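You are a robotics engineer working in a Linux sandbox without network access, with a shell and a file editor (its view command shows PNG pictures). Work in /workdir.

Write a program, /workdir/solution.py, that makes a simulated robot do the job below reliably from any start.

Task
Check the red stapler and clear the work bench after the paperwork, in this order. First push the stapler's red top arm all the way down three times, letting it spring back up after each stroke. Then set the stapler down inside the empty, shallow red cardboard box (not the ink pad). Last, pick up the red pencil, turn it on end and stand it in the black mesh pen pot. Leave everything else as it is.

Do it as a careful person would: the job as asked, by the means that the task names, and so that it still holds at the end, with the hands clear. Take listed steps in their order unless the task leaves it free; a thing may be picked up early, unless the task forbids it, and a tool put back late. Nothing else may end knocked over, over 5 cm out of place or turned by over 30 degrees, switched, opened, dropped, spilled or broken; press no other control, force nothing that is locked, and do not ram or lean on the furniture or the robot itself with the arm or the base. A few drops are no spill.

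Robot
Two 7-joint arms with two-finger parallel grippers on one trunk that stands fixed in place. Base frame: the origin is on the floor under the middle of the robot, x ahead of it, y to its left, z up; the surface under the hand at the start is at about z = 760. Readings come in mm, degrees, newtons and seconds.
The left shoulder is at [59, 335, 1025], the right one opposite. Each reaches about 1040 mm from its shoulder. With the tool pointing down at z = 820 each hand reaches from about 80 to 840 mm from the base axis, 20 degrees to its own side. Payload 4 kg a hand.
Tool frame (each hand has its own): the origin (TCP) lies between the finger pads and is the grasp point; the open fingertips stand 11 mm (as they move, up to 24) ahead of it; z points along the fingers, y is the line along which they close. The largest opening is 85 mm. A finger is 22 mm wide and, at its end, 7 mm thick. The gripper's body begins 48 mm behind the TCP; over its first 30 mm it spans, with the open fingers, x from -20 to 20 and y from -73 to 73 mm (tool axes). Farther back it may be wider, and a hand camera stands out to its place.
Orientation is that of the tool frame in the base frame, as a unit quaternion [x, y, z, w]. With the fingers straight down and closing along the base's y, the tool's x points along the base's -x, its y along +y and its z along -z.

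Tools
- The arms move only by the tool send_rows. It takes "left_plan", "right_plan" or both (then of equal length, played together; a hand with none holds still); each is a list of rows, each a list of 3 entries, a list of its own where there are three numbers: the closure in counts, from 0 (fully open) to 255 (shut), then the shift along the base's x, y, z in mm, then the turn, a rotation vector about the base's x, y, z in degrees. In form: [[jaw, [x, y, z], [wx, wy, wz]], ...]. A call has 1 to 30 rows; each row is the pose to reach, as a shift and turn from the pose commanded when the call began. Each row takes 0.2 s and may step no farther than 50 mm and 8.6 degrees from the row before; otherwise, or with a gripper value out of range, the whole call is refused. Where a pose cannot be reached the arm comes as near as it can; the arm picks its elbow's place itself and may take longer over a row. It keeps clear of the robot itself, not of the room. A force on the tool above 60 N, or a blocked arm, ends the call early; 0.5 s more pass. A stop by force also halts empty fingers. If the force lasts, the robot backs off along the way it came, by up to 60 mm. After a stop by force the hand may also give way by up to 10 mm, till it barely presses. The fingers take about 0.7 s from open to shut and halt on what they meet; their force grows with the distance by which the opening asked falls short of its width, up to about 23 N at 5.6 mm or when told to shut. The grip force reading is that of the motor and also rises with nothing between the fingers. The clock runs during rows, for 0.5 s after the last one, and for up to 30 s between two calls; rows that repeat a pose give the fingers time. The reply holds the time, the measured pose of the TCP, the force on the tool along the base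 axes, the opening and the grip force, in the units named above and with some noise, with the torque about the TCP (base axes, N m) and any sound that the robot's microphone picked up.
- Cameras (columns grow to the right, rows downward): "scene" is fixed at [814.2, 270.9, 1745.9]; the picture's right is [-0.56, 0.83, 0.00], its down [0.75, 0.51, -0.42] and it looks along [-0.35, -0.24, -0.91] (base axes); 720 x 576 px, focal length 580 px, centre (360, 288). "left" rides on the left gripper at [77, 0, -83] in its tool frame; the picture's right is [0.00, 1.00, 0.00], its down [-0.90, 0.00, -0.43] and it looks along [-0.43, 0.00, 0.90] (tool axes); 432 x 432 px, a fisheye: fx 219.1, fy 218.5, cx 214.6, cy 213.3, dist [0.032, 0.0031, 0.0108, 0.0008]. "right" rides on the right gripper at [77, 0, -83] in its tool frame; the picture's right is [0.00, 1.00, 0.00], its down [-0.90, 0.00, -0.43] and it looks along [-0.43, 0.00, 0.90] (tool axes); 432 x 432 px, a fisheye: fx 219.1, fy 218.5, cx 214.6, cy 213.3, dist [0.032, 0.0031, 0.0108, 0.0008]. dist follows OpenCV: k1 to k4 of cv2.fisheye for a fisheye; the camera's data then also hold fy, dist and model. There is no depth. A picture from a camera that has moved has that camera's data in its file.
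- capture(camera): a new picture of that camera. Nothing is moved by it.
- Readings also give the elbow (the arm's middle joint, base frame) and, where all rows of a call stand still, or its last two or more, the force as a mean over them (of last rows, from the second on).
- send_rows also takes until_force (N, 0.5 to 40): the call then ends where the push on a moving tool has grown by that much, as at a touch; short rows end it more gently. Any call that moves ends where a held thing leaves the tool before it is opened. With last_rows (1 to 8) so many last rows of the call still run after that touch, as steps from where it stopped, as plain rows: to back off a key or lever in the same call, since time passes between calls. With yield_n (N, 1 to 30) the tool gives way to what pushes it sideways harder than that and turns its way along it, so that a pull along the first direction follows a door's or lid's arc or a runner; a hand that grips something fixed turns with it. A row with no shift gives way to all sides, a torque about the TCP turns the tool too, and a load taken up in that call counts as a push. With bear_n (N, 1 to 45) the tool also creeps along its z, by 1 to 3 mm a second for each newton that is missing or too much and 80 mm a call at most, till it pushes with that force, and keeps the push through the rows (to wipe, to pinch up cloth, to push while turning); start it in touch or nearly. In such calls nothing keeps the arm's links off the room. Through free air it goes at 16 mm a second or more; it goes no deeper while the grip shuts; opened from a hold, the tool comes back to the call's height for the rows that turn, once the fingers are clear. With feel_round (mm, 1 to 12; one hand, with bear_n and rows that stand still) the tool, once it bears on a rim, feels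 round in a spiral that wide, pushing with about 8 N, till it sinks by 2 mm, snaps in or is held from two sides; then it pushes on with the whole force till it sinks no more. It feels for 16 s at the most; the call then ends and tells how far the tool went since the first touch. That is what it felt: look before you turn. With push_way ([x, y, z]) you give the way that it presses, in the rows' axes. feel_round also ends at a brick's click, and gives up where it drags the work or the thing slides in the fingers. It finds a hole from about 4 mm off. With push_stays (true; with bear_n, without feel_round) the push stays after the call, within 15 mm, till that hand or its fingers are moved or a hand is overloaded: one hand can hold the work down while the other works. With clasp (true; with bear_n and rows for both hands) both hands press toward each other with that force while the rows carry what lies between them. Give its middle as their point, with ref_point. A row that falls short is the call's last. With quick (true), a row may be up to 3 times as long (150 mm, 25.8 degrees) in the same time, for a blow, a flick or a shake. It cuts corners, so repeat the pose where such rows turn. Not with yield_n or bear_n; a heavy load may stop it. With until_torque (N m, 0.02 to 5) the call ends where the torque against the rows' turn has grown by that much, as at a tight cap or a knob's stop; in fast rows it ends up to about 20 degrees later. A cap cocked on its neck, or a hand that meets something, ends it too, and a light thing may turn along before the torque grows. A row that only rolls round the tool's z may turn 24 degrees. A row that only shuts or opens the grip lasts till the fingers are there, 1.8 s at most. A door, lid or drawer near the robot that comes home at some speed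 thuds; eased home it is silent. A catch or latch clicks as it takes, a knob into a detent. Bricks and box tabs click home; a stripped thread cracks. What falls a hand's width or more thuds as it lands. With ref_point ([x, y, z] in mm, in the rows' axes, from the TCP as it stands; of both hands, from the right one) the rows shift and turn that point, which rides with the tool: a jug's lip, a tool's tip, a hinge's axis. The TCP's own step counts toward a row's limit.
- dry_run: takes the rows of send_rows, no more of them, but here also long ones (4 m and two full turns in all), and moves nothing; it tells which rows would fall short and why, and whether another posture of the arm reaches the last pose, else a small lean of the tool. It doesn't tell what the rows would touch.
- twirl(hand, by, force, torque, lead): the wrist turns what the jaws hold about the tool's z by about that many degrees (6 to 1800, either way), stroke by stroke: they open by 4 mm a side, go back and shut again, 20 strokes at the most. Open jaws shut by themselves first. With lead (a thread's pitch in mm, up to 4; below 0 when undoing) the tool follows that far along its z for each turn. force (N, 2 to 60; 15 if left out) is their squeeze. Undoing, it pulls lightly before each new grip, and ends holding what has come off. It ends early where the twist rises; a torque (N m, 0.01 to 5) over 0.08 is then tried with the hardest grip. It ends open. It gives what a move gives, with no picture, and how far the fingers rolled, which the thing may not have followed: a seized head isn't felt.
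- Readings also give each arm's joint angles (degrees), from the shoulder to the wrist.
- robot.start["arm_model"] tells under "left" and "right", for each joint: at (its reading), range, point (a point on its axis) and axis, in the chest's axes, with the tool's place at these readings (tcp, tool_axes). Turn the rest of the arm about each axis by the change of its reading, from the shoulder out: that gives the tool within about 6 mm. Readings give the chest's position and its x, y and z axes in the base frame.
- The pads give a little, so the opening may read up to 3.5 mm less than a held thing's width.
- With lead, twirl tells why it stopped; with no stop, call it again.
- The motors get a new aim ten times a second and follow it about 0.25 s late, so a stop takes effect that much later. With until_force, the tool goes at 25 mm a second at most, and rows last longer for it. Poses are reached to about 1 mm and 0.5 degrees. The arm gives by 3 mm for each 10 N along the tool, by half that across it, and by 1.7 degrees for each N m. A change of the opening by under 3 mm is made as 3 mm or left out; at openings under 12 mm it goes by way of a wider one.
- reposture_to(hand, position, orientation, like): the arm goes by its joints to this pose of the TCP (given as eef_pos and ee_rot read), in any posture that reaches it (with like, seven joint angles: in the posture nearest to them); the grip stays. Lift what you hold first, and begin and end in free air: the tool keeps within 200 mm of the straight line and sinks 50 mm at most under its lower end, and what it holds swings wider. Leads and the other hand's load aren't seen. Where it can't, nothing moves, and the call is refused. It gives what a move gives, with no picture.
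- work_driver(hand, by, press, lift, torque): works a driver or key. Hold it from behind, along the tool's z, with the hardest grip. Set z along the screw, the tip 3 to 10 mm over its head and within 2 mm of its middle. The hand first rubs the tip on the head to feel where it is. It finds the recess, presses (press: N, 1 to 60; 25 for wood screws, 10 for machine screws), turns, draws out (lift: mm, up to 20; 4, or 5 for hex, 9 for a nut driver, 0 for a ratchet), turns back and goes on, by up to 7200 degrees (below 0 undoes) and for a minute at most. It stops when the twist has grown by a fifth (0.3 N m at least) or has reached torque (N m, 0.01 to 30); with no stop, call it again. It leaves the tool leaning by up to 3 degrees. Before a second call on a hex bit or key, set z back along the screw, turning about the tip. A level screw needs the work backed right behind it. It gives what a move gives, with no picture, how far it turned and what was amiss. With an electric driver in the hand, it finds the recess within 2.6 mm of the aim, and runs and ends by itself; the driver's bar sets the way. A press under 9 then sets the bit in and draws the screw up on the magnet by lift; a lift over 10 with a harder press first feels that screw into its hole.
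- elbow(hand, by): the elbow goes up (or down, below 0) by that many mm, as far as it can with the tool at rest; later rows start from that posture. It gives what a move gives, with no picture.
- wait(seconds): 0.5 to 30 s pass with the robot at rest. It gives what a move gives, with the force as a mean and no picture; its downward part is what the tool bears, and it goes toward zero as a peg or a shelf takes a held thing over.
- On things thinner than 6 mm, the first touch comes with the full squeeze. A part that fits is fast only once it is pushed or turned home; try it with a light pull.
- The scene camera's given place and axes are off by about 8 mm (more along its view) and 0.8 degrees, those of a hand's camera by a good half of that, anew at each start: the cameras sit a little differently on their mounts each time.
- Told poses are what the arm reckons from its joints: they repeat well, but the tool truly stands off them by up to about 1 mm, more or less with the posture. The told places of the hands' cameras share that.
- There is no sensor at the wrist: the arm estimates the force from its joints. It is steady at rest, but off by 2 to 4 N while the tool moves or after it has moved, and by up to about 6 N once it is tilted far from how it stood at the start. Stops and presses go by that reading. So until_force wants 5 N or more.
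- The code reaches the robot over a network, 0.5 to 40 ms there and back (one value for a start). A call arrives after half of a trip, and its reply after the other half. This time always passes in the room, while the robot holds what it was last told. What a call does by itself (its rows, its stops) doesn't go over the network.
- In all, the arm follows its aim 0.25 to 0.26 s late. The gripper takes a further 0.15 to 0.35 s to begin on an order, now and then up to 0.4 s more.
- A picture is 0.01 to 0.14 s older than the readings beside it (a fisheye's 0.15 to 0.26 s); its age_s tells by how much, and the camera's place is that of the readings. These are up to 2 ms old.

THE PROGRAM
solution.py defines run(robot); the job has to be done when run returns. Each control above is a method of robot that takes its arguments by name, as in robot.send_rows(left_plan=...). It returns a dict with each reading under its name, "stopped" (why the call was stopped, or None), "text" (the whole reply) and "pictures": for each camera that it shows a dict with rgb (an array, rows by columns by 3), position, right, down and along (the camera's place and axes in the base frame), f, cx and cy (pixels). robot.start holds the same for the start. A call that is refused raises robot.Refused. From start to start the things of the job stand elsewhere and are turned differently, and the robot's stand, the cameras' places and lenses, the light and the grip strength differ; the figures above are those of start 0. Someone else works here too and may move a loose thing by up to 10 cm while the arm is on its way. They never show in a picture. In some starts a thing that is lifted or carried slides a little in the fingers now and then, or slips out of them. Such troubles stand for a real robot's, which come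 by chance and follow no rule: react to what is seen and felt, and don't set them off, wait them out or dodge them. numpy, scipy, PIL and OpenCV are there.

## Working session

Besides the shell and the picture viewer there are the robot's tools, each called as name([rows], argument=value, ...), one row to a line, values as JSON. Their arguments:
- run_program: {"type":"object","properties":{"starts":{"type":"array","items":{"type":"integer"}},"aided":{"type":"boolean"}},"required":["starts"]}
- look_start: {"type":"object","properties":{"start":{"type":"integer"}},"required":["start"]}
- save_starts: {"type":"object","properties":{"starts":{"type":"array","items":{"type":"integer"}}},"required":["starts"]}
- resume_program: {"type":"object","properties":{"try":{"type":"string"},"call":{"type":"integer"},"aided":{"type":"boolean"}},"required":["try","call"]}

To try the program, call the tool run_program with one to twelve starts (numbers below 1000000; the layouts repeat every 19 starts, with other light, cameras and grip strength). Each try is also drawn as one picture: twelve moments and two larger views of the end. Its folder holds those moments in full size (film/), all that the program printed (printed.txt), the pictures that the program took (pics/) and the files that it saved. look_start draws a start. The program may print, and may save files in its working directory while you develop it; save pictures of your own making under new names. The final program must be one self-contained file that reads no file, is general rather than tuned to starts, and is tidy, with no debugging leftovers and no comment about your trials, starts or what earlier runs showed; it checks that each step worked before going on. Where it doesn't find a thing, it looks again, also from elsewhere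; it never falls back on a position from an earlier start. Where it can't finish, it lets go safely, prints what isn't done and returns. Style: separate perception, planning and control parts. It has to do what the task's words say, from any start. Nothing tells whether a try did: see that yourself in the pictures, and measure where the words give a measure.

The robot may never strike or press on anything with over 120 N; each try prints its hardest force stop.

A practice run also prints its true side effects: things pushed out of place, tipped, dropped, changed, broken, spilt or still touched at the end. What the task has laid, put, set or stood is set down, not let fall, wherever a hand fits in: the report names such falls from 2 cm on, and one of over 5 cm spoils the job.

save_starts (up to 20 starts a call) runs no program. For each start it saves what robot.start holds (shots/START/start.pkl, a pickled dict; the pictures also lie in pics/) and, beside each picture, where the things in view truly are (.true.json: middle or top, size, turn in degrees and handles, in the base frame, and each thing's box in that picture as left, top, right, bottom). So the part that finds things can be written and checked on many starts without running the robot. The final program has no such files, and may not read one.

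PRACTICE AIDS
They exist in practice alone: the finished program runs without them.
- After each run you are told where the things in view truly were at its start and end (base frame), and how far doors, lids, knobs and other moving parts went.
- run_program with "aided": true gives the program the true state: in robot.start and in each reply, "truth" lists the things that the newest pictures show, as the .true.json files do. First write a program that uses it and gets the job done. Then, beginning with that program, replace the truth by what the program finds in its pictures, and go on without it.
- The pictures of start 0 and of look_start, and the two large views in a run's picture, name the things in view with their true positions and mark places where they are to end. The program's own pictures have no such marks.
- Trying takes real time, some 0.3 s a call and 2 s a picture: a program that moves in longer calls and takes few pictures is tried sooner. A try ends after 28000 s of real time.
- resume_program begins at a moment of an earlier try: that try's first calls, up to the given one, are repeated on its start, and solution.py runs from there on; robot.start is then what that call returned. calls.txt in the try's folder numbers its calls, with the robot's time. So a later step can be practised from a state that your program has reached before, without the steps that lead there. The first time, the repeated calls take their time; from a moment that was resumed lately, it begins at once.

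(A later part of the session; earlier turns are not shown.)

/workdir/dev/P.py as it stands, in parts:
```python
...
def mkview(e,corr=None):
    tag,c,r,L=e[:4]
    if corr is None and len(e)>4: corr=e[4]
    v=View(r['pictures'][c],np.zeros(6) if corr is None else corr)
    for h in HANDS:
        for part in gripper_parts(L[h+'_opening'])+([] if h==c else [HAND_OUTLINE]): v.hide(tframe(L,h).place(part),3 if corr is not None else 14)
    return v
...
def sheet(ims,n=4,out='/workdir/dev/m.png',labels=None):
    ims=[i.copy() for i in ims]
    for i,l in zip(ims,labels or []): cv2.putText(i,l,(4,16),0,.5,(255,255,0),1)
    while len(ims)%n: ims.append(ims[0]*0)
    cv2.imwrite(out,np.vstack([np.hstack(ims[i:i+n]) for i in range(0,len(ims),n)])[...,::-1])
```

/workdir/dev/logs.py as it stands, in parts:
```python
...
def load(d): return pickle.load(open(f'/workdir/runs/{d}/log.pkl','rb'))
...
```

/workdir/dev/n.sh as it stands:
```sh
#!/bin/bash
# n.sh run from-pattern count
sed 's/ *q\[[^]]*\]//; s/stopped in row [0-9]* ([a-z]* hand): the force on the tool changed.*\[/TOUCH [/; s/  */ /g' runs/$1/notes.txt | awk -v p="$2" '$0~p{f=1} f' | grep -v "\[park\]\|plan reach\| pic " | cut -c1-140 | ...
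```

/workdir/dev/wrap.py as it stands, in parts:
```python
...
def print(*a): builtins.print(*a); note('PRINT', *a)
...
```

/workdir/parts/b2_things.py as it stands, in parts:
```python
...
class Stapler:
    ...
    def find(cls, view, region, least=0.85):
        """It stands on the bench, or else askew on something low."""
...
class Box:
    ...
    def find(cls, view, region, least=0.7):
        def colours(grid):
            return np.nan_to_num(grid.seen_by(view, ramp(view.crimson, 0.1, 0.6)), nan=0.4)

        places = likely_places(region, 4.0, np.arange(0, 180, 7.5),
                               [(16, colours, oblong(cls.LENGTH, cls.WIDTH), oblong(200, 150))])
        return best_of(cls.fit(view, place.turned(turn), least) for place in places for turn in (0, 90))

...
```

```bash
cd /workdir && grep -n "pencil 0\.\| pic " runs/009_start9/notes.txt | head -40 | cut -c1-160; cat dev/logs.py; cat dev/tst.py
```

```text
7:#4 pic 0 left calibrate_cameras/look_around
10:#6 pic 1 left calibrate_cameras/look_around
13:#8 pic 2 left calibrate_cameras/look_around
21:#13 pic 3 right calibrate_cameras/look_around
24:#15 pic 4 right calibrate_cameras/look_around
27:#17 pic 5 right calibrate_cameras/look_around
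32:#20 pic 6 scene calibrate_cameras
34:#21 pic 7 scene press_stapler/locate
38:     REJECT  pencil 0.64 at [670.2 -59.  764. ] yaw 163 ERR [-0.   0.2  0.  -0.5]
41:#23 pic 8 right press_stapler/approach
47:#27 pic 9 right press_stapler/confirm
60:#39 pic 10 right press_stapler/confirm
73:#51 pic 11 right press_stapler/confirm
90:#66 pic 12 scene box_stapler/locate
94:     REJECT  pencil 0.64 at [671.2 -59.1 764. ] yaw 163 ERR [-1.   0.   0.  -0.6]
97:#68 pic 13 right box_stapler/move_stapler/pick_stapler/approach
108:#75 pic 14 scene box_stapler/locate
112:     REJECT  pencil 0.64 at [670.3 -58.8 764. ] yaw 163 ERR [-0.   0.   0.  -0.6]
115:#77 pic 15 right box_stapler/move_stapler/pick_stapler/approach
121:#81 pic 16 right box_stapler/move_stapler/pick_stapler/confirm
125:#84 pic 17 right box_stapler/move_stapler/pick_stapler/view_held_stapler
146:#103 pic 18 right box_stapler/move_stapler/view_held_stapler
153:#107 pic 19 right box_stapler/move_stapler/view_held_stapler
158:#110 pic 20 right box_stapler
166:#115 pic 21 scene pot_pencil/locate
170:     keep  pencil 0.74 at [509.7 316.3 764. ] yaw 58 ERR [ 257.7 -316.3    0.  -105.8]
173:#117 pic 22 left pot_pencil/look_into_pot
178:#119 pic 23 scene pot_pencil/locate
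182:     keep  pencil 0.74 at [509.7 316.3 764. ] yaw 58 ERR [ 257.7 -316.3    0.  -105.8]
185:#120 pic 24 scene pot_pencil/locate
189:     keep  pencil 0.74 at [509.6 316.3 764. ] yaw 59 ERR [ 257.8 -316.3    0.  -105.4]
192:#122 pic 25 left pot_pencil/look_into_pot
197:#124 pic 26 scene pot_pencil/locate
201:     keep  pencil 0.74 at [509.6 316.3 764. ] yaw 58 ERR [ 257.9 -316.3    0.  -105.9]
204:#125 pic 27 scene pot_pencil/locate
208:     keep  pencil 0.74 at [509.5 316.4 764. ] yaw 58 ERR [ 257.9 -316.3    0.  -105.8]
211:#127 pic 28 left pot_pencil/look_into_pot
216:#129 pic 29 scene pot_pencil/locate
220:     keep  pencil 0.75 at [509.6 316.3 764. ] yaw 58 ERR [ 257.8 -316.3    0.  -105.7]
223:#130 pic 30 scene pot_pencil/locate
import pickle,glob,numpy as np
def load(d): return pickle.load(open(f'/workdir/runs/{d}/log.pkl','rb'))
def find(truth,name,key='centre'):
    for t in truth:
        if t['name']==name and key in t: return t
from P import *
import collections,os
C=pickle.load(open('/workdir/dev/cal.pkl','rb'))
def cases(extra=()):
    out=[]
    for d in RUNS+sorted(os.path.basename(p) for p in glob.glob('/workdir/runs/0*') if os.path.basename(p)>='008'):
        if not os.path.exists(f'/workdir/runs/{d}/log.pkl'): continue
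        for i,e in enumerate(load(d)):
            T=e[2].get('truth',[]); t=find(T,'stapler'); b=find(T,'red card box')
            if not t or t.get('tilt',0)>3: continue
            corr=e[4] if len(e)>4 else C.get((d,e[1]))
            if corr is not None and len(corr)!=6: corr=corr[0]
            if e[1]!='scene' and (corr is None or not any(w in e[0] for w in ('stapler',))): continue
            g=Frame.level(np.array(t['centre'])-16*UP,t['yaw']+180)
            inbox=b is not None and np.hypot(*(np.array(b['centre'])-t['centre'])[:2])<40
            if e[1]!='scene' and np.hypot(*(tframe(e[3],e[1]).position-g.position)[:2])>90: continue
            near=e[1]!='scene' and tframe(e[3],e[1]).position[2]-g.position[2]<95
            out.append(((('scene' if len(e)>4 else 'scene-raw') if e[1]=='scene' else 'near' if near else 'hover')+('/box' if inbox else ''),d,i,e,corr,g,t))
    return out
def report(do_find=True,show=False):
    rng=np.random.default_rng(0); R=collections.defaultdict(list); ims=[];lab=[]
    for cat,d,i,e,corr,g,t in cases():
        v=mkview(e,corr)
        if cat.startswith('scene-raw'): f=g
        else: f=Stapler.fit(v,g.moved((*rng.uniform(-3,3,2),0,0,0,rng.uniform(-2,2))))
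        h=Stapler.find(v,(g.position[:2]-260,g.position[:2]+260)) if do_find and not cat.startswith('near') else g
        h=h or g.moved((99,0,0,0,0,0))
        R[cat].append([f.score,*g.local(f.position),wrap(f.yaw-g.yaw),h.score,*g.local(h.position),wrap(h.yaw-g.yaw)])
        if show and ((f is not g and f.score<.7) or (h is not g and (h.score<.7 or abs(wrap(h.yaw-g.yaw))>5))):
            ims.append(draw(v,[(Stapler,h if h is not g and (h.score<.7 or abs(wrap(h.yaw-g.yaw))>5) else f)],216 if v.fisheye else 70,360)); lab.append('%s/%d %.2f %.2f'%(d,i,f.score,h.score))
    for cat,r in sorted(R.items()):
        r=np.array(r); print('%-14s n=%3d fit min %.2f p10 %.2f med %.2f bias %s max %s | find min %.2f p10 %.2f med %.2f flips %d max %s'%(cat,len(r),r[:,0].min(),*np.percentile(r[:,0],[10,50]),np.median(r[:,1:4],0).round(1),np.abs(r[:,1:5]).max(0).round(1),r[:,5].min(),*np.percentile(r[:,5],[10,50]),(np.abs(r[:,9])>90).sum(),np.abs(r[:,6:9]).max(0).round()))
    if ims: sheet(ims[:20],5,labels=lab)
if __name__=='__main__': report(show=True)
```

```bash
cd /workdir && dev/n.sh 009_start4 'box_stapler' 330 | grep -v "\[move_stapler\]$" | head -150
```

```text
 keep stapler 0.89 at [ 587.8 -158.5 760. ] yaw 106 ERR [-0.7 -0.6 0. -0. ]
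 keep red card box 0.95 at [511.3 263.2 759.4] yaw 140 ERR [ 0.7 -0.4 0. -0.1]
 keep pen pot 0.90 at [771. 200.2 760. ] yaw 0 ERR [-0.2 1. 0. 0. ]
 keep pencil 0.91 at [560. 27.9 764. ] yaw -161 ERR [-0.4 1.5 0. 0.2]
 plan move_stapler left 1.6
#69 107.9 l 19 [ 587.8 -158.3 901.2] F[-1.3 -1.9 0.1] op 85.1 [approach]
 keep stapler 0.98 at [ 586.7 -159. 760. ] yaw 106 ERR [-0.9 0.6 0. 0. ]
 plan move_stapler left 1.1
#71 109.5 l 2 [ 587.8 -158.4 901.3] F[-1.4 -1.9 0.2] op 62.3 [pick_stapler]
#72 110.8 l 4 [ 586.6 -159. 855. ] F[-0.7 0.3 -0.7] op 62.3 [pick_stapler]
#73 114.1 l 5g [ 586.5 -159. 786. ] F[ 0. 0. -0.5] op 62.3 [pick_stapler]
 unmoved True stapler 0.95 at [ 586.3 -157.5 759.2] yaw 106 ERR [ 0.7 0.5 -0.8 0.3] was [ 586.7 -159. 760. ]
#75 116.2 l 2 [ 587.2 -159. 786.7] F[-0.5 1.9 0.2] op 38.0 [pick_stapler]
#76 118.2 l 5 [ 586.5 -159.6 826. ] F[-3.3 -0.5 1.7] op 35.6 [pick_stapler]
 held stapler 0.99 at [ 584.6 -155.5 759.1] yaw 105 ERR [-0.4 0.5 -0.9 -0.1] moved [ 4.4 0.6 -40.4] pitch -0.6
PRINT Trying to set the stapler in the box: the stapler has slid down in the fingers.
#78 119.3 l 4g [ 586.4 -159.5 826. ] F[-2.6 -0.4 0.9] op 35.6 TOUCH [clear_hands]
#79 120.7 l 2 [ 586.6 -159.4 825.7] F[-2.2 -0.9 -0.3] op 58.0 [let_go]
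 keep stapler 0.87 at [ 585.8 -155.1 760. ] yaw 105 ERR [-0.3 -0.7 0. -0.1]
 keep red card box 0.95 at [511.3 263.2 759.4] yaw 140 ERR [ 0.7 -0.5 0. -0.1]
 keep pen pot 0.90 at [771. 200.2 760. ] yaw 0 ERR [-0.2 1. 0. 0. ]
 keep pencil 0.91 at [560. 27.9 764. ] yaw -161 ERR [-0.4 1.5 0. 0.2]
 plan move_stapler left 1.6
#84 134.4 l 19 [ 585.6 -155. 901.3] F[-1.7 -3.2 -0.4] op 85.1 [approach]
 keep stapler 0.99 at [ 584.5 -155.7 760. ] yaw 105 ERR [-0.5 0.6 0. 0.1]
 plan move_stapler left 1.1
#86 136.0 l 2 [ 585.6 -155. 901.4] F[-1.6 -3.3 -0.5] op 62.1 [pick_stapler]
#87 137.3 l 4 [ 584.8 -155.2 854.8] F[-1.5 -0.9 -0.4] op 62.1 [pick_stapler]
#88 140.6 l 5g [ 584.7 -155.5 786.3] F[-3.3 -2. 0.3] op 62.1 [pick_stapler]
 unmoved True stapler 0.96 at [ 584.1 -154.8 759. ] yaw 105 ERR [ 0.4 0.9 -1. 0.3] was [ 584.5 -155.7 760. ]
#90 142.7 l 2 [ 584.9 -155. 786.7] F[-1.6 -1.4 0.2] op 38.0 [pick_stapler]
#91 144.9 l 5 [ 584. -156.2 826. ] F[-2.9 -2.6 1.3] op 35.6 [pick_stapler]
 held stapler 0.98 at [ 582.6 -152.4 759.2] yaw 104 ERR [-1.3 0.8 -0.8 -0.1] moved [ 4.1 0.5 -40.3] pitch -0.6
PRINT Trying to set the stapler in the box: the stapler has slid down in the fingers.
#93 146.0 l 4g [ 583.8 -156.1 825.9] F[-0.8 -1.7 -1.5] op 35.6 TOUCH [clear_hands]
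#94 147.3 l 2 [ 585. -155.3 825.9] F[-0.8 -0.8 0. ] op 58.0 [let_go]
 keep stapler 0.88 at [ 584. -151.6 760. ] yaw 104 ERR [-0.9 -0.8 0. 0.3]
 keep red card box 0.95 at [511.3 263.2 759.4] yaw 140 ERR [ 0.7 -0.4 0. -0.1]
 keep pen pot 0.90 at [770.9 200.2 760. ] yaw 0 ERR [-0.2 0.9 0. 0. ]
 keep pencil 0.91 at [560. 27.9 764. ] yaw -161 ERR [-0.4 1.5 0. 0.2]
 plan move_stapler left 1.6
#99 160.8 l 19 [ 584.2 -151.2 901.1] F[-2.1 -1.4 0.8] op 85.1 [approach]
 keep stapler 0.98 at [ 582.8 -151.7 760. ] yaw 104 ERR [-0.7 0.4 0. 0.4]
 plan move_stapler left 1.1
#101 162.4 l 2 [ 584.1 -151.2 901.1] F[-2. -1.4 0.9] op 62.1 [pick_stapler]
#102 163.7 l 4 [ 582.8 -151.2 854.4] F[-0.3 -2.9 -0.6] op 62.1 [pick_stapler]
#103 167.0 l 5g [ 583.3 -152.2 786.7] F[-0.5 -0.7 -0.9] op 62.1 [pick_stapler]
 unmoved False stapler 0.08 at [ 570.6 -153. 759.6] yaw 106 ERR [76.2 3.9 -0.4 5.3] was [ 582.8 -151.7 760. ]
PRINT Trying to set the stapler in the box: the stapler is not where it was.
 keep stapler 0.96 at [ 589.5 -228.1 760. ] yaw 101 ERR [-1.1 -0.3 0. 0.3]
 keep red card box 0.95 at [511.3 263.2 759.4] yaw 140 ERR [ 0.7 -0.4 0. -0.1]
 keep pen pot 0.91 at [771. 200.2 760. ] yaw 0 ERR [-0.2 1. 0. 0. ]
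 keep pencil 0.91 at [560. 28. 764.] yaw -161 ERR [-0.4 1.3 0. 0.3]
 plan move_stapler left 2.5
#109 179.8 l 11 [523.1 -5.3 989.8] F[-1.6 -1.8 -0.8] op 85.1 [approach]
#110 183.1 l 10 [ 589. -228.7 901.9] F[-1.9 -0.7 -1.6] op 85.1 [approach]
 keep stapler 0.99 at [ 587.9 -228.6 760. ] yaw 101 ERR [-1.4 1.4 0. 0.5]
 plan move_stapler left 1.9
#112 184.9 l 2 [ 589.1 -228.7 901.7] F[-1.8 -0.6 -1.6] op 62.1 [pick_stapler]
#113 186.2 l 4 [ 588.1 -229.2 855.3] F[-1.6 0.3 0.3] op 62.1 [pick_stapler]
#114 189.4 l 5g [ 587.1 -229.1 786.9] F[-2.2 -0.4 -0.9] op 62.1 [pick_stapler]
 unmoved True stapler 0.93 at [ 587.8 -227.3 758.9] yaw 101 ERR [-0.1 1.2 -1.1 0.5] was [ 587.9 -228.6 760. ]
#116 191.6 l 2 [ 588.1 -228.8 788. ] F[-0.6 -1.5 0.1] op 39.6 [pick_stapler]
#117 193.1 l 5 [ 588.1 -228.9 825.3] F[-0.1 -0.2 -3.9] op 39.6 [pick_stapler]
 held stapler 0.93 at [ 587.4 -228.2 795.8] yaw 102 ERR [-1. 0.8 -2.2 0.8] tilt 1 moved [ 0.7 0.5 -2. ] pitch 0.1
 plan carry_stapler left 0.8
 held stapler 0.70 at [511.6 261.4 808.4] yaw -38 ERR [ 0.8 -0. 9.4 2.6] tilt 1 moved [ 1.2 -1.2 10.8] pitch -13.0
 keep red card box 0.91 at [510.8 264.5 757.8] yaw 140 ERR [-0.5 0.2 0. 0.1]
 plan carry_stapler left 0.1
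 held stapler 0.84 at [504.7 269.9 796.9] yaw -39 ERR [-5.1 -0.7 7.9 3.5] tilt 13 moved [-7.7 -0.4 -1.3] pitch -11.6
 keep red card box 0.94 at [510.8 263.9 757.6] yaw 140 ERR [-0.1 -0.2 0. -0.1]
 plan carry_stapler left 0.1
 held stapler 0.92 at [518.5 259.7 792. ] yaw -43 ERR [5.6 0.7 2. 0.7] tilt 22 moved [ 7.3 1.7 -5.3] pitch 20.6
 keep red card box 0.96 at [515.6 261. 757.2] yaw 140 ERR [ 0.5 0.4 0. -0.5]
 plan carry_stapler left 0.1
 held stapler 0.66 at [515.2 260.3 806.2] yaw -38 ERR [ 0.5 -0.4 9.2 1.6] tilt 1 moved [-0. -1.3 8.7] pitch -10.9
 keep red card box 0.88 at [514.3 262.2 756.6] yaw 140 ERR [-1.3 0.5 0. -0.2]
 plan carry_stapler left 0.1
 held stapler 0.85 at [507.6 267.8 793.8] yaw -39 ERR [-6.6 -0.8 5.8 3.1] tilt 12 moved [-8.5 -0.4 -3.5] pitch -12.5
 keep red card box 0.92 at [515.2 261.3 757.8] yaw 139 ERR [-0.1 0.4 0. -0.6]
 plan carry_stapler left 0.1
 held stapler 0.95 at [524. 255.2 795. ] yaw -43 ERR [6.2 0.8 2. 0.6] tilt 25 moved [10.8 1.6 -3.2] pitch 22.7
 keep red card box 0.96 at [516.1 260.7 757.8] yaw 139 ERR [ 0.3 -0.2 0. 0.4]
 plan carry_stapler left 0.1
 held stapler 0.68 at [514.4 260.9 805.4] yaw -39 ERR [-0.3 -0.5 8.4 2.4] tilt 2 moved [-1.2 -1.3 7.8] pitch -12.4
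 keep red card box 0.81 at [515.2 261.2 757.4] yaw 140 ERR [-0.7 -0.4 0. 0.7]
 plan carry_stapler left 0.1
 held stapler 0.88 at [517.4 259.9 791.6] yaw -43 ERR [3.9 0.8 1.6 0.2] tilt 14 moved [ 3.3 1. -6.4] pitch 13.4
 keep red card box 0.93 at [515.6 260.7 757.5] yaw 139 ERR [-0.1 -0.5 0. 0.4]
 plan carry_stapler left 0.1
 held stapler 0.72 at [513.9 261.6 804.9] yaw -39 ERR [-1.9 0.4 7.9 2.4] tilt 1 moved [-2.1 -0.5 6.6] pitch -13.9
 keep red card box 0.75 at [515.7 261.5 757.3] yaw 140 ERR [-0.5 0.2 0. 0.8]
 plan carry_stapler left 0.1
 held stapler 0.82 at [511.1 266.5 795.1] yaw -38 ERR [-5.9 0.6 4.1 4.7] tilt 15 moved [-7. 0.5 -3.8] pitch -10.7
 keep red card box 0.95 at [515.5 260.8 757.3] yaw 139 ERR [-0.3 -0.5 0. 0.4]
PRINT Trying to set the stapler in the box: the stapler does not come to stand on its goal.
#175 237.4 l 2 [513.2 263.8 816.8] F[-0.8 -2.5 -2.3] op 38.9 [clear_hands]
#176 238.4 l 2 [511.8 262.8 818.8] F[-0.7 -3.4 -2.3] op 38.4 [clear_hands]
#177 239.3 l 2 [514.2 260.8 823.9] F[-2.2 -3.1 -1.5] op 38.4 [clear_hands]
#178 240.2 l 2 [515.3 259.9 823.4] F[-1. -2.3 -2.4] op 38.4 [clear_hands]
#179 241.3 l 2 [514.3 262.1 820.6] F[-1.9 -1.6 -2.7] op 38.4 [clear_hands]
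#180 242.2 l 2 [513.2 264. 817. ] F[-3.4 -2.1 -2.9] op 38.4 [clear_hands]
#181 243.1 l 2 [512.6 263.2 816. ] F[-1.1 -0.9 -2.8] op 38.4 [clear_hands]
#182 244.1 l 2 [514.4 261.1 824.2] F[ 0. -1.7 -0.1] op 38.4 [clear_hands]
#183 245.0 l 2 [516. 259.8 824.2] F[ 0. -3.3 -2.2] op 38.4 [clear_hands]
#184 245.9 l 2 [520.5 256.6 823.3] F[-2. -1.9 -1.8] op 38.4 [clear_hands]
#185 246.9 l 2 [518. 260.4 820.6] F[-0.7 -2.4 -3.2] op 38.4 [clear_hands]
#186 247.8 l 2 [515.8 262.5 819.5] F[-2. -0.9 -1.3] op 38.4 [clear_hands]
#187 248.7 l 2 [508.1 268.7 819.6] F[-0.1 -1.5 -3. ] op 38.4 [clear_hands]
#188 249.7 l 2 [512.1 265.5 813.9] F[-3.9 -1.6 -2. ] op 38.4 [clear_hands]
#189 250.6 l 2 [512. 264.9 815.3] F[-0.1 -1.7 -1.6] op 38.4 [clear_hands]
#190 251.5 l 2 [514.7 262.7 819.7] F[-2.3 -2.5 -3.4] op 38.4 [clear_hands]
#191 252.5 l 2 [514.7 260.4 824.1] F[-1.2 -2.9 -2.7] op 38.4 [clear_hands]
#192 253.4 l 2 [517.1 259.9 822.9] F[-0.3 -1.8 -1.5] op 38.4 [clear_hands]
#193 254.3 l 2 [513.4 263.4 819.8] F[-2.9 -1.5 -1.5] op 38.4 [clear_hands]
#194 255.3 l 2 [510. 266.3 816.4] F[-1.8 -2.3 -3.4] op 38.4 [clear_hands]
#195 256.2 l 2 [502.8 273.4 818.4] F[-1.4 -3. -3.7] op 38.4 [clear_hands]
#196 257.1 l 2 [506.7 269.8 815.8] F[-3.7 -0.7 -2.6] op 38.4 [clear_hands]
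#197 258.1 l 2 [506.5 268.9 816.1] F[-2.8 -1.1 -2.7] op 38.4 [clear_hands]
#198 259.0 l 2 [509.4 265.5 821.4] F[-3.9 0.2 -1.8] op 38.4 [clear_hands]
#199 259.9 l 2 [510.1 263.3 826.6] F[-2.8 -1.6 -3. ] op 38.4 [clear_hands]
#200 260.9 l 2 [512.1 248.6 828.7] F[-1. -0.8 -2.6] op 38.4 [clear_hands]
#201 261.8 l 2 [515. 232.1 827. ] F[-0.3 0. -1. ] op 38.4 [clear_hands]
#202 262.9 l 2 [519. 216.7 827.5] F[-3.5 -1.5 -2.9] op 38.4 [clear_hands]
#203 263.8 l 2 [522.5 187.4 828.2] F[-2.2 -2.3 -0.7] op 38.4 [clear_hands]
#204 264.7 l 2 [525.8 162.4 826.1] F[-3.5 -0.6 -0.7] op 38.4 [clear_hands]
#205 265.7 l 2 [528.2 147.2 827.9] F[-3.2 -1. -1.2] op 38.4 [clear_hands]
#206 266.6 l 2 [532.5 125.7 828. ] F[-1.9 -0.7 -1.6] op 38.4 [clear_hands]
#207 267.5 l 2 [534.7 102.1 827. ] F[-2.9 -0.6 -2.2] op 38.4 [clear_hands]
#208 268.5 l 2 [540.3 78. 827.8] F[-2.5 -2.2 -2.2] op 38.4 [clear_hands]
#209 269.4 l 2 [542.6 56.1 827.1] F[-2.3 -0.6 -2.1] op 38.4 [clear_hands]
#210 270.3 l 2 [547.7 32.7 828.2] F[-2.9 0.5 -1. ] op 38.4 [clear_hands]
#211 271.3 l 2 [550.8 1.4 827.1] F[-2. -2. -2.2] op 38.0 [clear_hands]
#212 272.2 l 2 [554.3 -13.4 827.6] F[-3.6 -1.2 -1.9] op 38.0 [clear_hands]
#213 273.1 l 2 [559.7 -43.8 827.8] F[-0.2 -1.6 -3. ] op 38.0 [clear_hands]
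#214 274.1 l 2 [563. -75.7 826.8] F[-0.2 -1.3 -2.4] op 38.0 [clear_hands]
#215 275.0 l 2 [566.3 -90.5 827.8] F[-1. 0.8 -3.2] op 38.0 [clear_hands]
#216 275.9 l 2 [ 570.6 -121.9 826.7] F[-1.6 -1.8 -2.6] op 38.0 [clear_hands]
#217 276.9 l 2 [ 575.3 -144.4 827.8] F[-1.4 0.3 -5. ] op 38.0 [clear_hands]
#218 277.8 l 2 [ 578.3 -166.4 828. ] F[-1.2 -0.6 -2.6] op 38.0 [clear_hands]
#219 278.7 l 2 [ 582.3 -190.7 826.1] F[-2.8 0.5 -2.9] op 38.0 [clear_hands]
#220 279.7 l 2 [ 584.2 -206.2 827.9] F[-2.3 0.8 -3.7] op 38.0 [clear_hands]
#221 280.6 l 2 [ 587.6 -228.8 828.1] F[ 0.5 -0.9 -1.2] op 38.0 [clear_hands]
#222 281.6 l 2 [ 588.7 -228.6 826. ] F[-3. 0.5 -3.4] op 38.0 [clear_hands]
#223 282.4 l 1 [ 588.4 -228.8 824.2] F[-2.5 -0.1 -4. ] op 38.0 [clear_hands]
#224 284.6 l 4g [ 587.4 -228.9 792.2] F[-1.8 0.6 -2.3] op 38.0 TOUCH [clear_hands]
#225 285.9 l 2 [ 587.4 -228.9 792.3] F[-0.5 0.4 -1.3] op 60.0 [let_go]
 keep stapler 0.94 at [ 588.6 -230.8 760. ] yaw 101 ERR [-0.9 -0.4 0. -0.6]
 keep red card box 0.96 at [514.7 261.4 759.4] yaw 139 ERR [0.9 0. 0. 0.4]
 keep pen pot 0.90 at [771. 200.2 760. ] yaw 0 ERR [-0.2 1. 0. 0. ]
```

```bash
cd /workdir && grep -n "held stapler\| pic .*view_held" runs/009_start4/notes.txt | cut -c1-150 | head -30; for r in runs/00[789]*; do echo $r; grep -A1 "l 2 .*pick_stapler\|r 2 .*pick_stapler" $r/notes.txt | grep "op 3[0-9]" | sed 's/ *q\[[^]]*\]//' | cut -c1-110; done
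```

```text
109:#77 pic 15 left box_stapler/move_stapler/pick_stapler/view_held_stapler
110:     held stapler 0.99 at [ 584.6 -155.5  759.1] yaw 105 ERR [-0.4  0.5 -0.9 -0.1] moved [  4.4   0.6 -40.4] pitch -0.6
135:#92 pic 19 left box_stapler/move_stapler/pick_stapler/view_held_stapler
136:     held stapler 0.98 at [ 582.6 -152.4  759.2] yaw 104 ERR [-1.3  0.8 -0.8 -0.1] moved [  4.1   0.5 -40.3] pitch -0.6
182:#118 pic 26 left box_stapler/move_stapler/pick_stapler/view_held_stapler
183:     held stapler 0.93 at [ 587.4 -228.2  795.8] yaw 102 ERR [-1.   0.8 -2.2  0.8] tilt 1 moved [ 0.7  0.5 -2. ] pitch 0.1
203:#137 pic 27 left box_stapler/move_stapler/view_held_stapler
204:     held stapler 0.70 at [511.6 261.4 808.4] yaw -38 ERR [ 0.8 -0.   9.4  2.6] tilt 1 moved [ 1.2 -1.2 10.8] pitch -13.0
210:#141 pic 28 left box_stapler/move_stapler/view_held_stapler
211:     held stapler 0.84 at [504.7 269.9 796.9] yaw -39 ERR [-5.1 -0.7  7.9  3.5] tilt 13 moved [-7.7 -0.4 -1.3] pitch -11.6
217:#145 pic 29 left box_stapler/move_stapler/view_held_stapler
218:     held stapler 0.92 at [518.5 259.7 792. ] yaw -43 ERR [5.6 0.7 2.  0.7] tilt 22 moved [ 7.3  1.7 -5.3] pitch 20.6
224:#149 pic 30 left box_stapler/move_stapler/view_held_stapler
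225:     held stapler 0.66 at [515.2 260.3 806.2] yaw -38 ERR [ 0.5 -0.4  9.2  1.6] tilt 1 moved [-0.  -1.3  8.7] pitch -10.9
231:#153 pic 31 left box_stapler/move_stapler/view_held_stapler
232:     held stapler 0.85 at [507.6 267.8 793.8] yaw -39 ERR [-6.6 -0.8  5.8  3.1] tilt 12 moved [-8.5 -0.4 -3.5] pitch -12.5
238:#157 pic 32 left box_stapler/move_stapler/view_held_stapler
239:     held stapler 0.95 at [524.  255.2 795. ] yaw -43 ERR [6.2 0.8 2.  0.6] tilt 25 moved [10.8  1.6 -3.2] pitch 22.7
246:#162 pic 33 left box_stapler/move_stapler/view_held_stapler
247:     held stapler 0.68 at [514.4 260.9 805.4] yaw -39 ERR [-0.3 -0.5  8.4  2.4] tilt 2 moved [-1.2 -1.3  7.8] pitch -12.4
253:#166 pic 34 left box_stapler/move_stapler/view_held_stapler
254:     held stapler 0.88 at [517.4 259.9 791.6] yaw -43 ERR [3.9 0.8 1.6 0.2] tilt 14 moved [ 3.3  1.  -6.4] pitch 13.4
260:#170 pic 35 left box_stapler/move_stapler/view_held_stapler
261:     held stapler 0.72 at [513.9 261.6 804.9] yaw -39 ERR [-1.9  0.4  7.9  2.4] tilt 1 moved [-2.1 -0.5  6.6] pitch -13.9
267:#174 pic 36 left box_stapler/move_stapler/view_held_stapler
268:     held stapler 0.82 at [511.1 266.5 795.1] yaw -38 ERR [-5.9  0.6  4.1  4.7] tilt 15 moved [-7.   0.5 -3.8] pitch -10.7
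344:#239 pic 40 left box_stapler/move_stapler/pick_stapler/view_held_stapler
345:     held stapler 0.99 at [ 585.  -226.7  760.1] yaw 103 ERR [-0.5  1.1  0.1  0.4] moved [  4.6   0.8 -38.4] pitch -0.4
371:#255 pic 44 left box_stapler/move_stapler/pick_stapler/view_held_stapler
372:     held stapler 0.92 at [ 584.2 -227.   795.7] yaw 103 ERR [-0.8  1.  -2.3  0.1] moved [-0.3  0.8 -2.1] pitch -0.5
runs/007_start0
runs/007_start12
runs/007_start5
runs/007_start8
runs/008_start0
#104 173.8 r 2 [ 537.  -259.4  785.2] F[-0.1  1.8 -0.3] op 38.1   [pick_stapler]
#105 175.3 r 5 [ 537.9 -259.6  823.5] F[-1.3  2.2  0.8] op 36.1   [pick_stapler]
#124 206.1 l 2 [590.5  74.2 784.8] F[0.5 2.  0.1] op 38.1   [pick_stapler]
#125 207.6 l 5 [590.8  74.3 823.4] F[ 1.2  0.2 -3.2] op 38.1   [pick_stapler]
runs/008_start1
#75 116.2 r 2 [ 704.5 -230.1  785.4] F[ 0.7 -0.5  0.7] op 38.0   [pick_stapler]
#76 117.8 r 5 [ 705.8 -230.   826. ] F[ 1.5 -0.7  3.4] op 36.3   [pick_stapler]
#89 140.8 l 2 [ 669.4 -153.5  787.1] F[-2.5  1.6  2.7] op 39.6   [pick_stapler]
#90 142.3 l 5 [ 669.2 -153.3  825.2] F[-3.  -0.8 -2.2] op 39.6   [pick_stapler]
#109 177.9 r 2 [ 672.  -166.7  785.8] F[0.8 1.3 1.6] op 38.0   [pick_stapler]
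#110 180.0 r 5 [ 672.  -166.8  825.3] F[0.8 0.3 3.5] op 36.1   [pick_stapler]
#126 209.4 l 2 [592.9  17.5 784.8] F[-1.8  0.8  2.1] op 38.0   [pick_stapler]
#127 211.0 l 5 [592.7  16.9 823.2] F[-1.  -1.9 -4.3] op 38.0   [pick_stapler]
runs/008_start5
#75 118.0 l 2 [708.   43.1 786.6] F[-2.6 -1.9  1. ] op 38.0   [pick_stapler]
#76 119.5 l 5 [708.   43.3 824.6] F[-0.6 -0.4 -2.9] op 38.0   [pick_stapler]
runs/008_start8
#72 111.5 l 2 [ 610.  -129.   786.9] F[ 2.6 -1.5  1.6] op 38.0   [pick_stapler]
#73 113.0 l 5 [ 609.9 -129.3  824.3] F[-0.7 -3.8  1.2] op 38.0   [pick_stapler]
runs/009_start1
#75 115.7 r 2 [ 701.8 -231.2  785.1] F[0.6 0.7 0.3] op 38.0   [pick_stapler]
#76 117.2 r 5 [ 701.6 -231.2  822.7] F[ 0.5  0.4 -0.4] op 38.0   [pick_stapler]
#107 155.6 l 2 [589.1  76.4 784.7] F[-1.8  0.9  0.9] op 38.0   [pick_stapler]
#108 157.1 l 5 [589.   76.3 822.8] F[-1.4 -1.1 -2.9] op 38.0   [pick_stapler]
runs/009_start10
#72 111.5 r 2 [ 690.7 -184.7  785. ] F[ 0.1  0.2 -0.4] op 37.9   [pick_stapler]
#73 113.0 r 5 [ 691.  -184.7  823.5] F[ 0.5  0.9 -3.8] op 37.9   [pick_stapler]
#90 136.8 r 2 [ 671.2 -146.6  785.2] F[-1.   0.2 -0.4] op 37.9   [pick_stapler]
#91 138.3 r 5 [ 671.7 -146.8  823.4] F[-1.  -0.9 -1.7] op 37.9   [pick_stapler]
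#109 164.7 r 2 [633.8 -89.6 809.6] F[-0.2  0.2  1.6] op 39.1   [pick_stapler]
#110 166.2 r 5 [633.7 -89.6 846.8] F[-1.   0.  -4.4] op 39.1   [pick_stapler]
#146 209.8 r 2 [633.7 -87.9 809.8] F[-0.2  0.6  0.5] op 39.1   [pick_stapler]
#147 211.3 r 5 [633.8 -88.  847.7] F[-0.5 -1.3 -2.8] op 39.1   [pick_stapler]
#176 248.6 r 2 [634.5 -88.4 809.9] F[-0.8 -0.1 -0.5] op 39.1   [pick_stapler]
#177 250.1 r 5 [634.7 -88.6 847.8] F[ 0.4  0.1 -3.2] op 39.1   [pick_stapler]
runs/009_start2
#79 124.1 r 2 [ 596.3 -197.   786.7] F[ 1.3 -0.3  2.2] op 38.1   [pick_stapler]
#80 125.7 r 5 [ 596.2 -197.   824.1] F[-0.1 -0.3  0.9] op 38.1   [pick_stapler]
runs/009_start3
#72 110.9 l 2 [631.3  14.7 785.8] F[0.6 0.7 1.4] op 38.1   [pick_stapler]
#73 112.4 l 5 [631.6  14.4 823.5] F[-1.1  0.4 -2.5] op 38.1   [pick_stapler]
runs/009_start4
#75 116.2 l 2 [ 587.2 -159.   786.7] F[-0.5  1.9  0.2] op 38.0   [pick_stapler]
#76 118.2 l 5 [ 586.5 -159.6  826. ] F[-3.3 -0.5  1.7] op 35.6   [pick_stapler]
#90 142.7 l 2 [ 584.9 -155.   786.7] F[-1.6 -1.4  0.2] op 38.0   [pick_stapler]
#91 144.9 l 5 [ 584.  -156.2  826. ] F[-2.9 -2.6  1.3] op 35.6   [pick_stapler]
#116 191.6 l 2 [ 588.1 -228.8  788. ] F[-0.6 -1.5  0.1] op 39.6   [pick_stapler]
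#117 193.1 l 5 [ 588.1 -228.9  825.3] F[-0.1 -0.2 -3.9] op 39.6   [pick_stapler]
#237 311.2 l 2 [ 586.6 -230.7  787.5] F[-2.  -0.5 -1.5] op 39.6   [pick_stapler]
#238 313.4 l 5 [ 586.9 -230.9  826. ] F[-1.6  0.5  0.6] op 35.6   [pick_stapler]
#253 340.4 l 2 [ 585.1 -226.4  787.7] F[-2.6  0.3 -0.8] op 39.1   [pick_stapler]
#254 342.0 l 5 [ 584.9 -226.7  825.3] F[-0.1 -0.5 -3.3] op 39.1   [pick_stapler]
runs/009_start9
#82 123.7 r 2 [ 638.  -186.6  787.4] F[ 0.2 -1.6  2.3] op 37.9   [pick_stapler]
#83 125.2 r 5 [ 637.3 -186.2  825.4] F[-0.7 -2.3 -2.4] op 37.9   [pick_stapler]grep: runs/007_start0/notes.txt: No such file or directory
grep: runs/007_start12/notes.txt: No such file or directory
grep: runs/007_start5/notes.txt: No such file or directory
grep: runs/007_start8/notes.txt: No such file or directory
```

```bash
cd /workdir/dev && cat > t20.py <<'E'
from P import *
ims=[];lab=[]
for d,idx in (('009_start4',(15,26,27,28,29,44)),('009_start10',None)):
    L=load(d)
    if idx is None: idx=[i for i,e in enumerate(L) if 'view_held' in e[0]][-6:]
    for i in idx:
        e=L[i]; v=mkview(e); h=e[1]; t=find(e[2]['truth'],'stapler')
        print(d,i,e[3][h+'_finger_force'],e[3][h+'_opening'],t)
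        ims.append(cv2.resize(e[2]['pictures'][h]['rgb'],(432,432))); lab.append('%s/%d'%(d,i))
sheet(ims,4,labels=lab)
E
python3 t20.py
```

```text
009_start4 15 22.5 35.6 {'name': 'stapler', 'centre': [585.0, -155.0, 776.0], 'size': [150.0, 38.0, 32.0], 'yaw': -75.0, 'tilt': 0, 'foot_top_z': [760.0, 792.0]}
009_start4 26 22.4 39.6 {'name': 'stapler', 'centre': [588.0, -227.0, 814.0], 'size': [150.0, 38.0, 32.0], 'yaw': -79.0, 'tilt': 1, 'foot_top_z': [797.0, 830.0]}
009_start4 27 21.5 39.1 {'name': 'stapler', 'centre': [511.0, 262.0, 815.0], 'size': [150.0, 38.0, 32.0], 'yaw': 139.0, 'tilt': 1, 'foot_top_z': [798.0, 832.0]}
009_start4 28 21.5 39.1 {'name': 'stapler', 'centre': [509.0, 267.0, 805.0], 'size': [150.0, 38.0, 32.0], 'yaw': 138.0, 'tilt': 13, 'foot_top_z': [772.0, 838.0]}
009_start4 29 21.3 38.9 {'name': 'stapler', 'centre': [514.0, 263.0, 806.0], 'size': [150.0, 38.0, 32.0], 'yaw': 136.0, 'tilt': 22, 'foot_top_z': [764.0, 849.0]}
009_start4 44 22.0 39.1 {'name': 'stapler', 'centre': [585.0, -226.0, 814.0], 'size': [150.0, 38.0, 32.0], 'yaw': -77.0, 'tilt': 0, 'foot_top_z': [797.0, 830.0]}
009_start10 27 29.1 39.1 {'name': 'stapler', 'centre': [586.0, 1.0, 783.0], 'size': [150.0, 38.0, 32.0], 'yaw': -90.0, 'tilt': 2, 'foot_top_z': [764.0, 802.0]}
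009_start10 31 29.1 39.1 {'name': 'stapler', 'centre': [634.0, -85.0, 839.0], 'size': [150.0, 38.0, 32.0], 'yaw': -89.0, 'tilt': 21, 'foot_top_z': [797.0, 881.0]}
009_start10 32 29.3 39.1 {'name': 'stapler', 'centre': [589.0, 5.0, 817.0], 'size': [150.0, 38.0, 32.0], 'yaw': -87.0, 'tilt': 1, 'foot_top_z': [801.0, 834.0]}
009_start10 36 29.3 39.1 {'name': 'stapler', 'centre': [635.0, -85.0, 839.0], 'size': [150.0, 38.0, 32.0], 'yaw': -89.0, 'tilt': 21, 'foot_top_z': [797.0, 881.0]}
009_start10 37 28.8 38.9 {'name': 'stapler', 'centre': [589.0, 4.0, 818.0], 'size': [150.0, 38.0, 32.0], 'yaw': -87.0, 'tilt': 1, 'foot_top_z': [801.0, 835.0]}
009_start10 38 28.7 38.9 {'name': 'stapler', 'centre': [590.0, 1.0, 789.0], 'size': [150.0, 38.0, 32.0], 'yaw': -85.0, 'tilt': 7, 'foot_top_z': [764.0, 814.0]}
```

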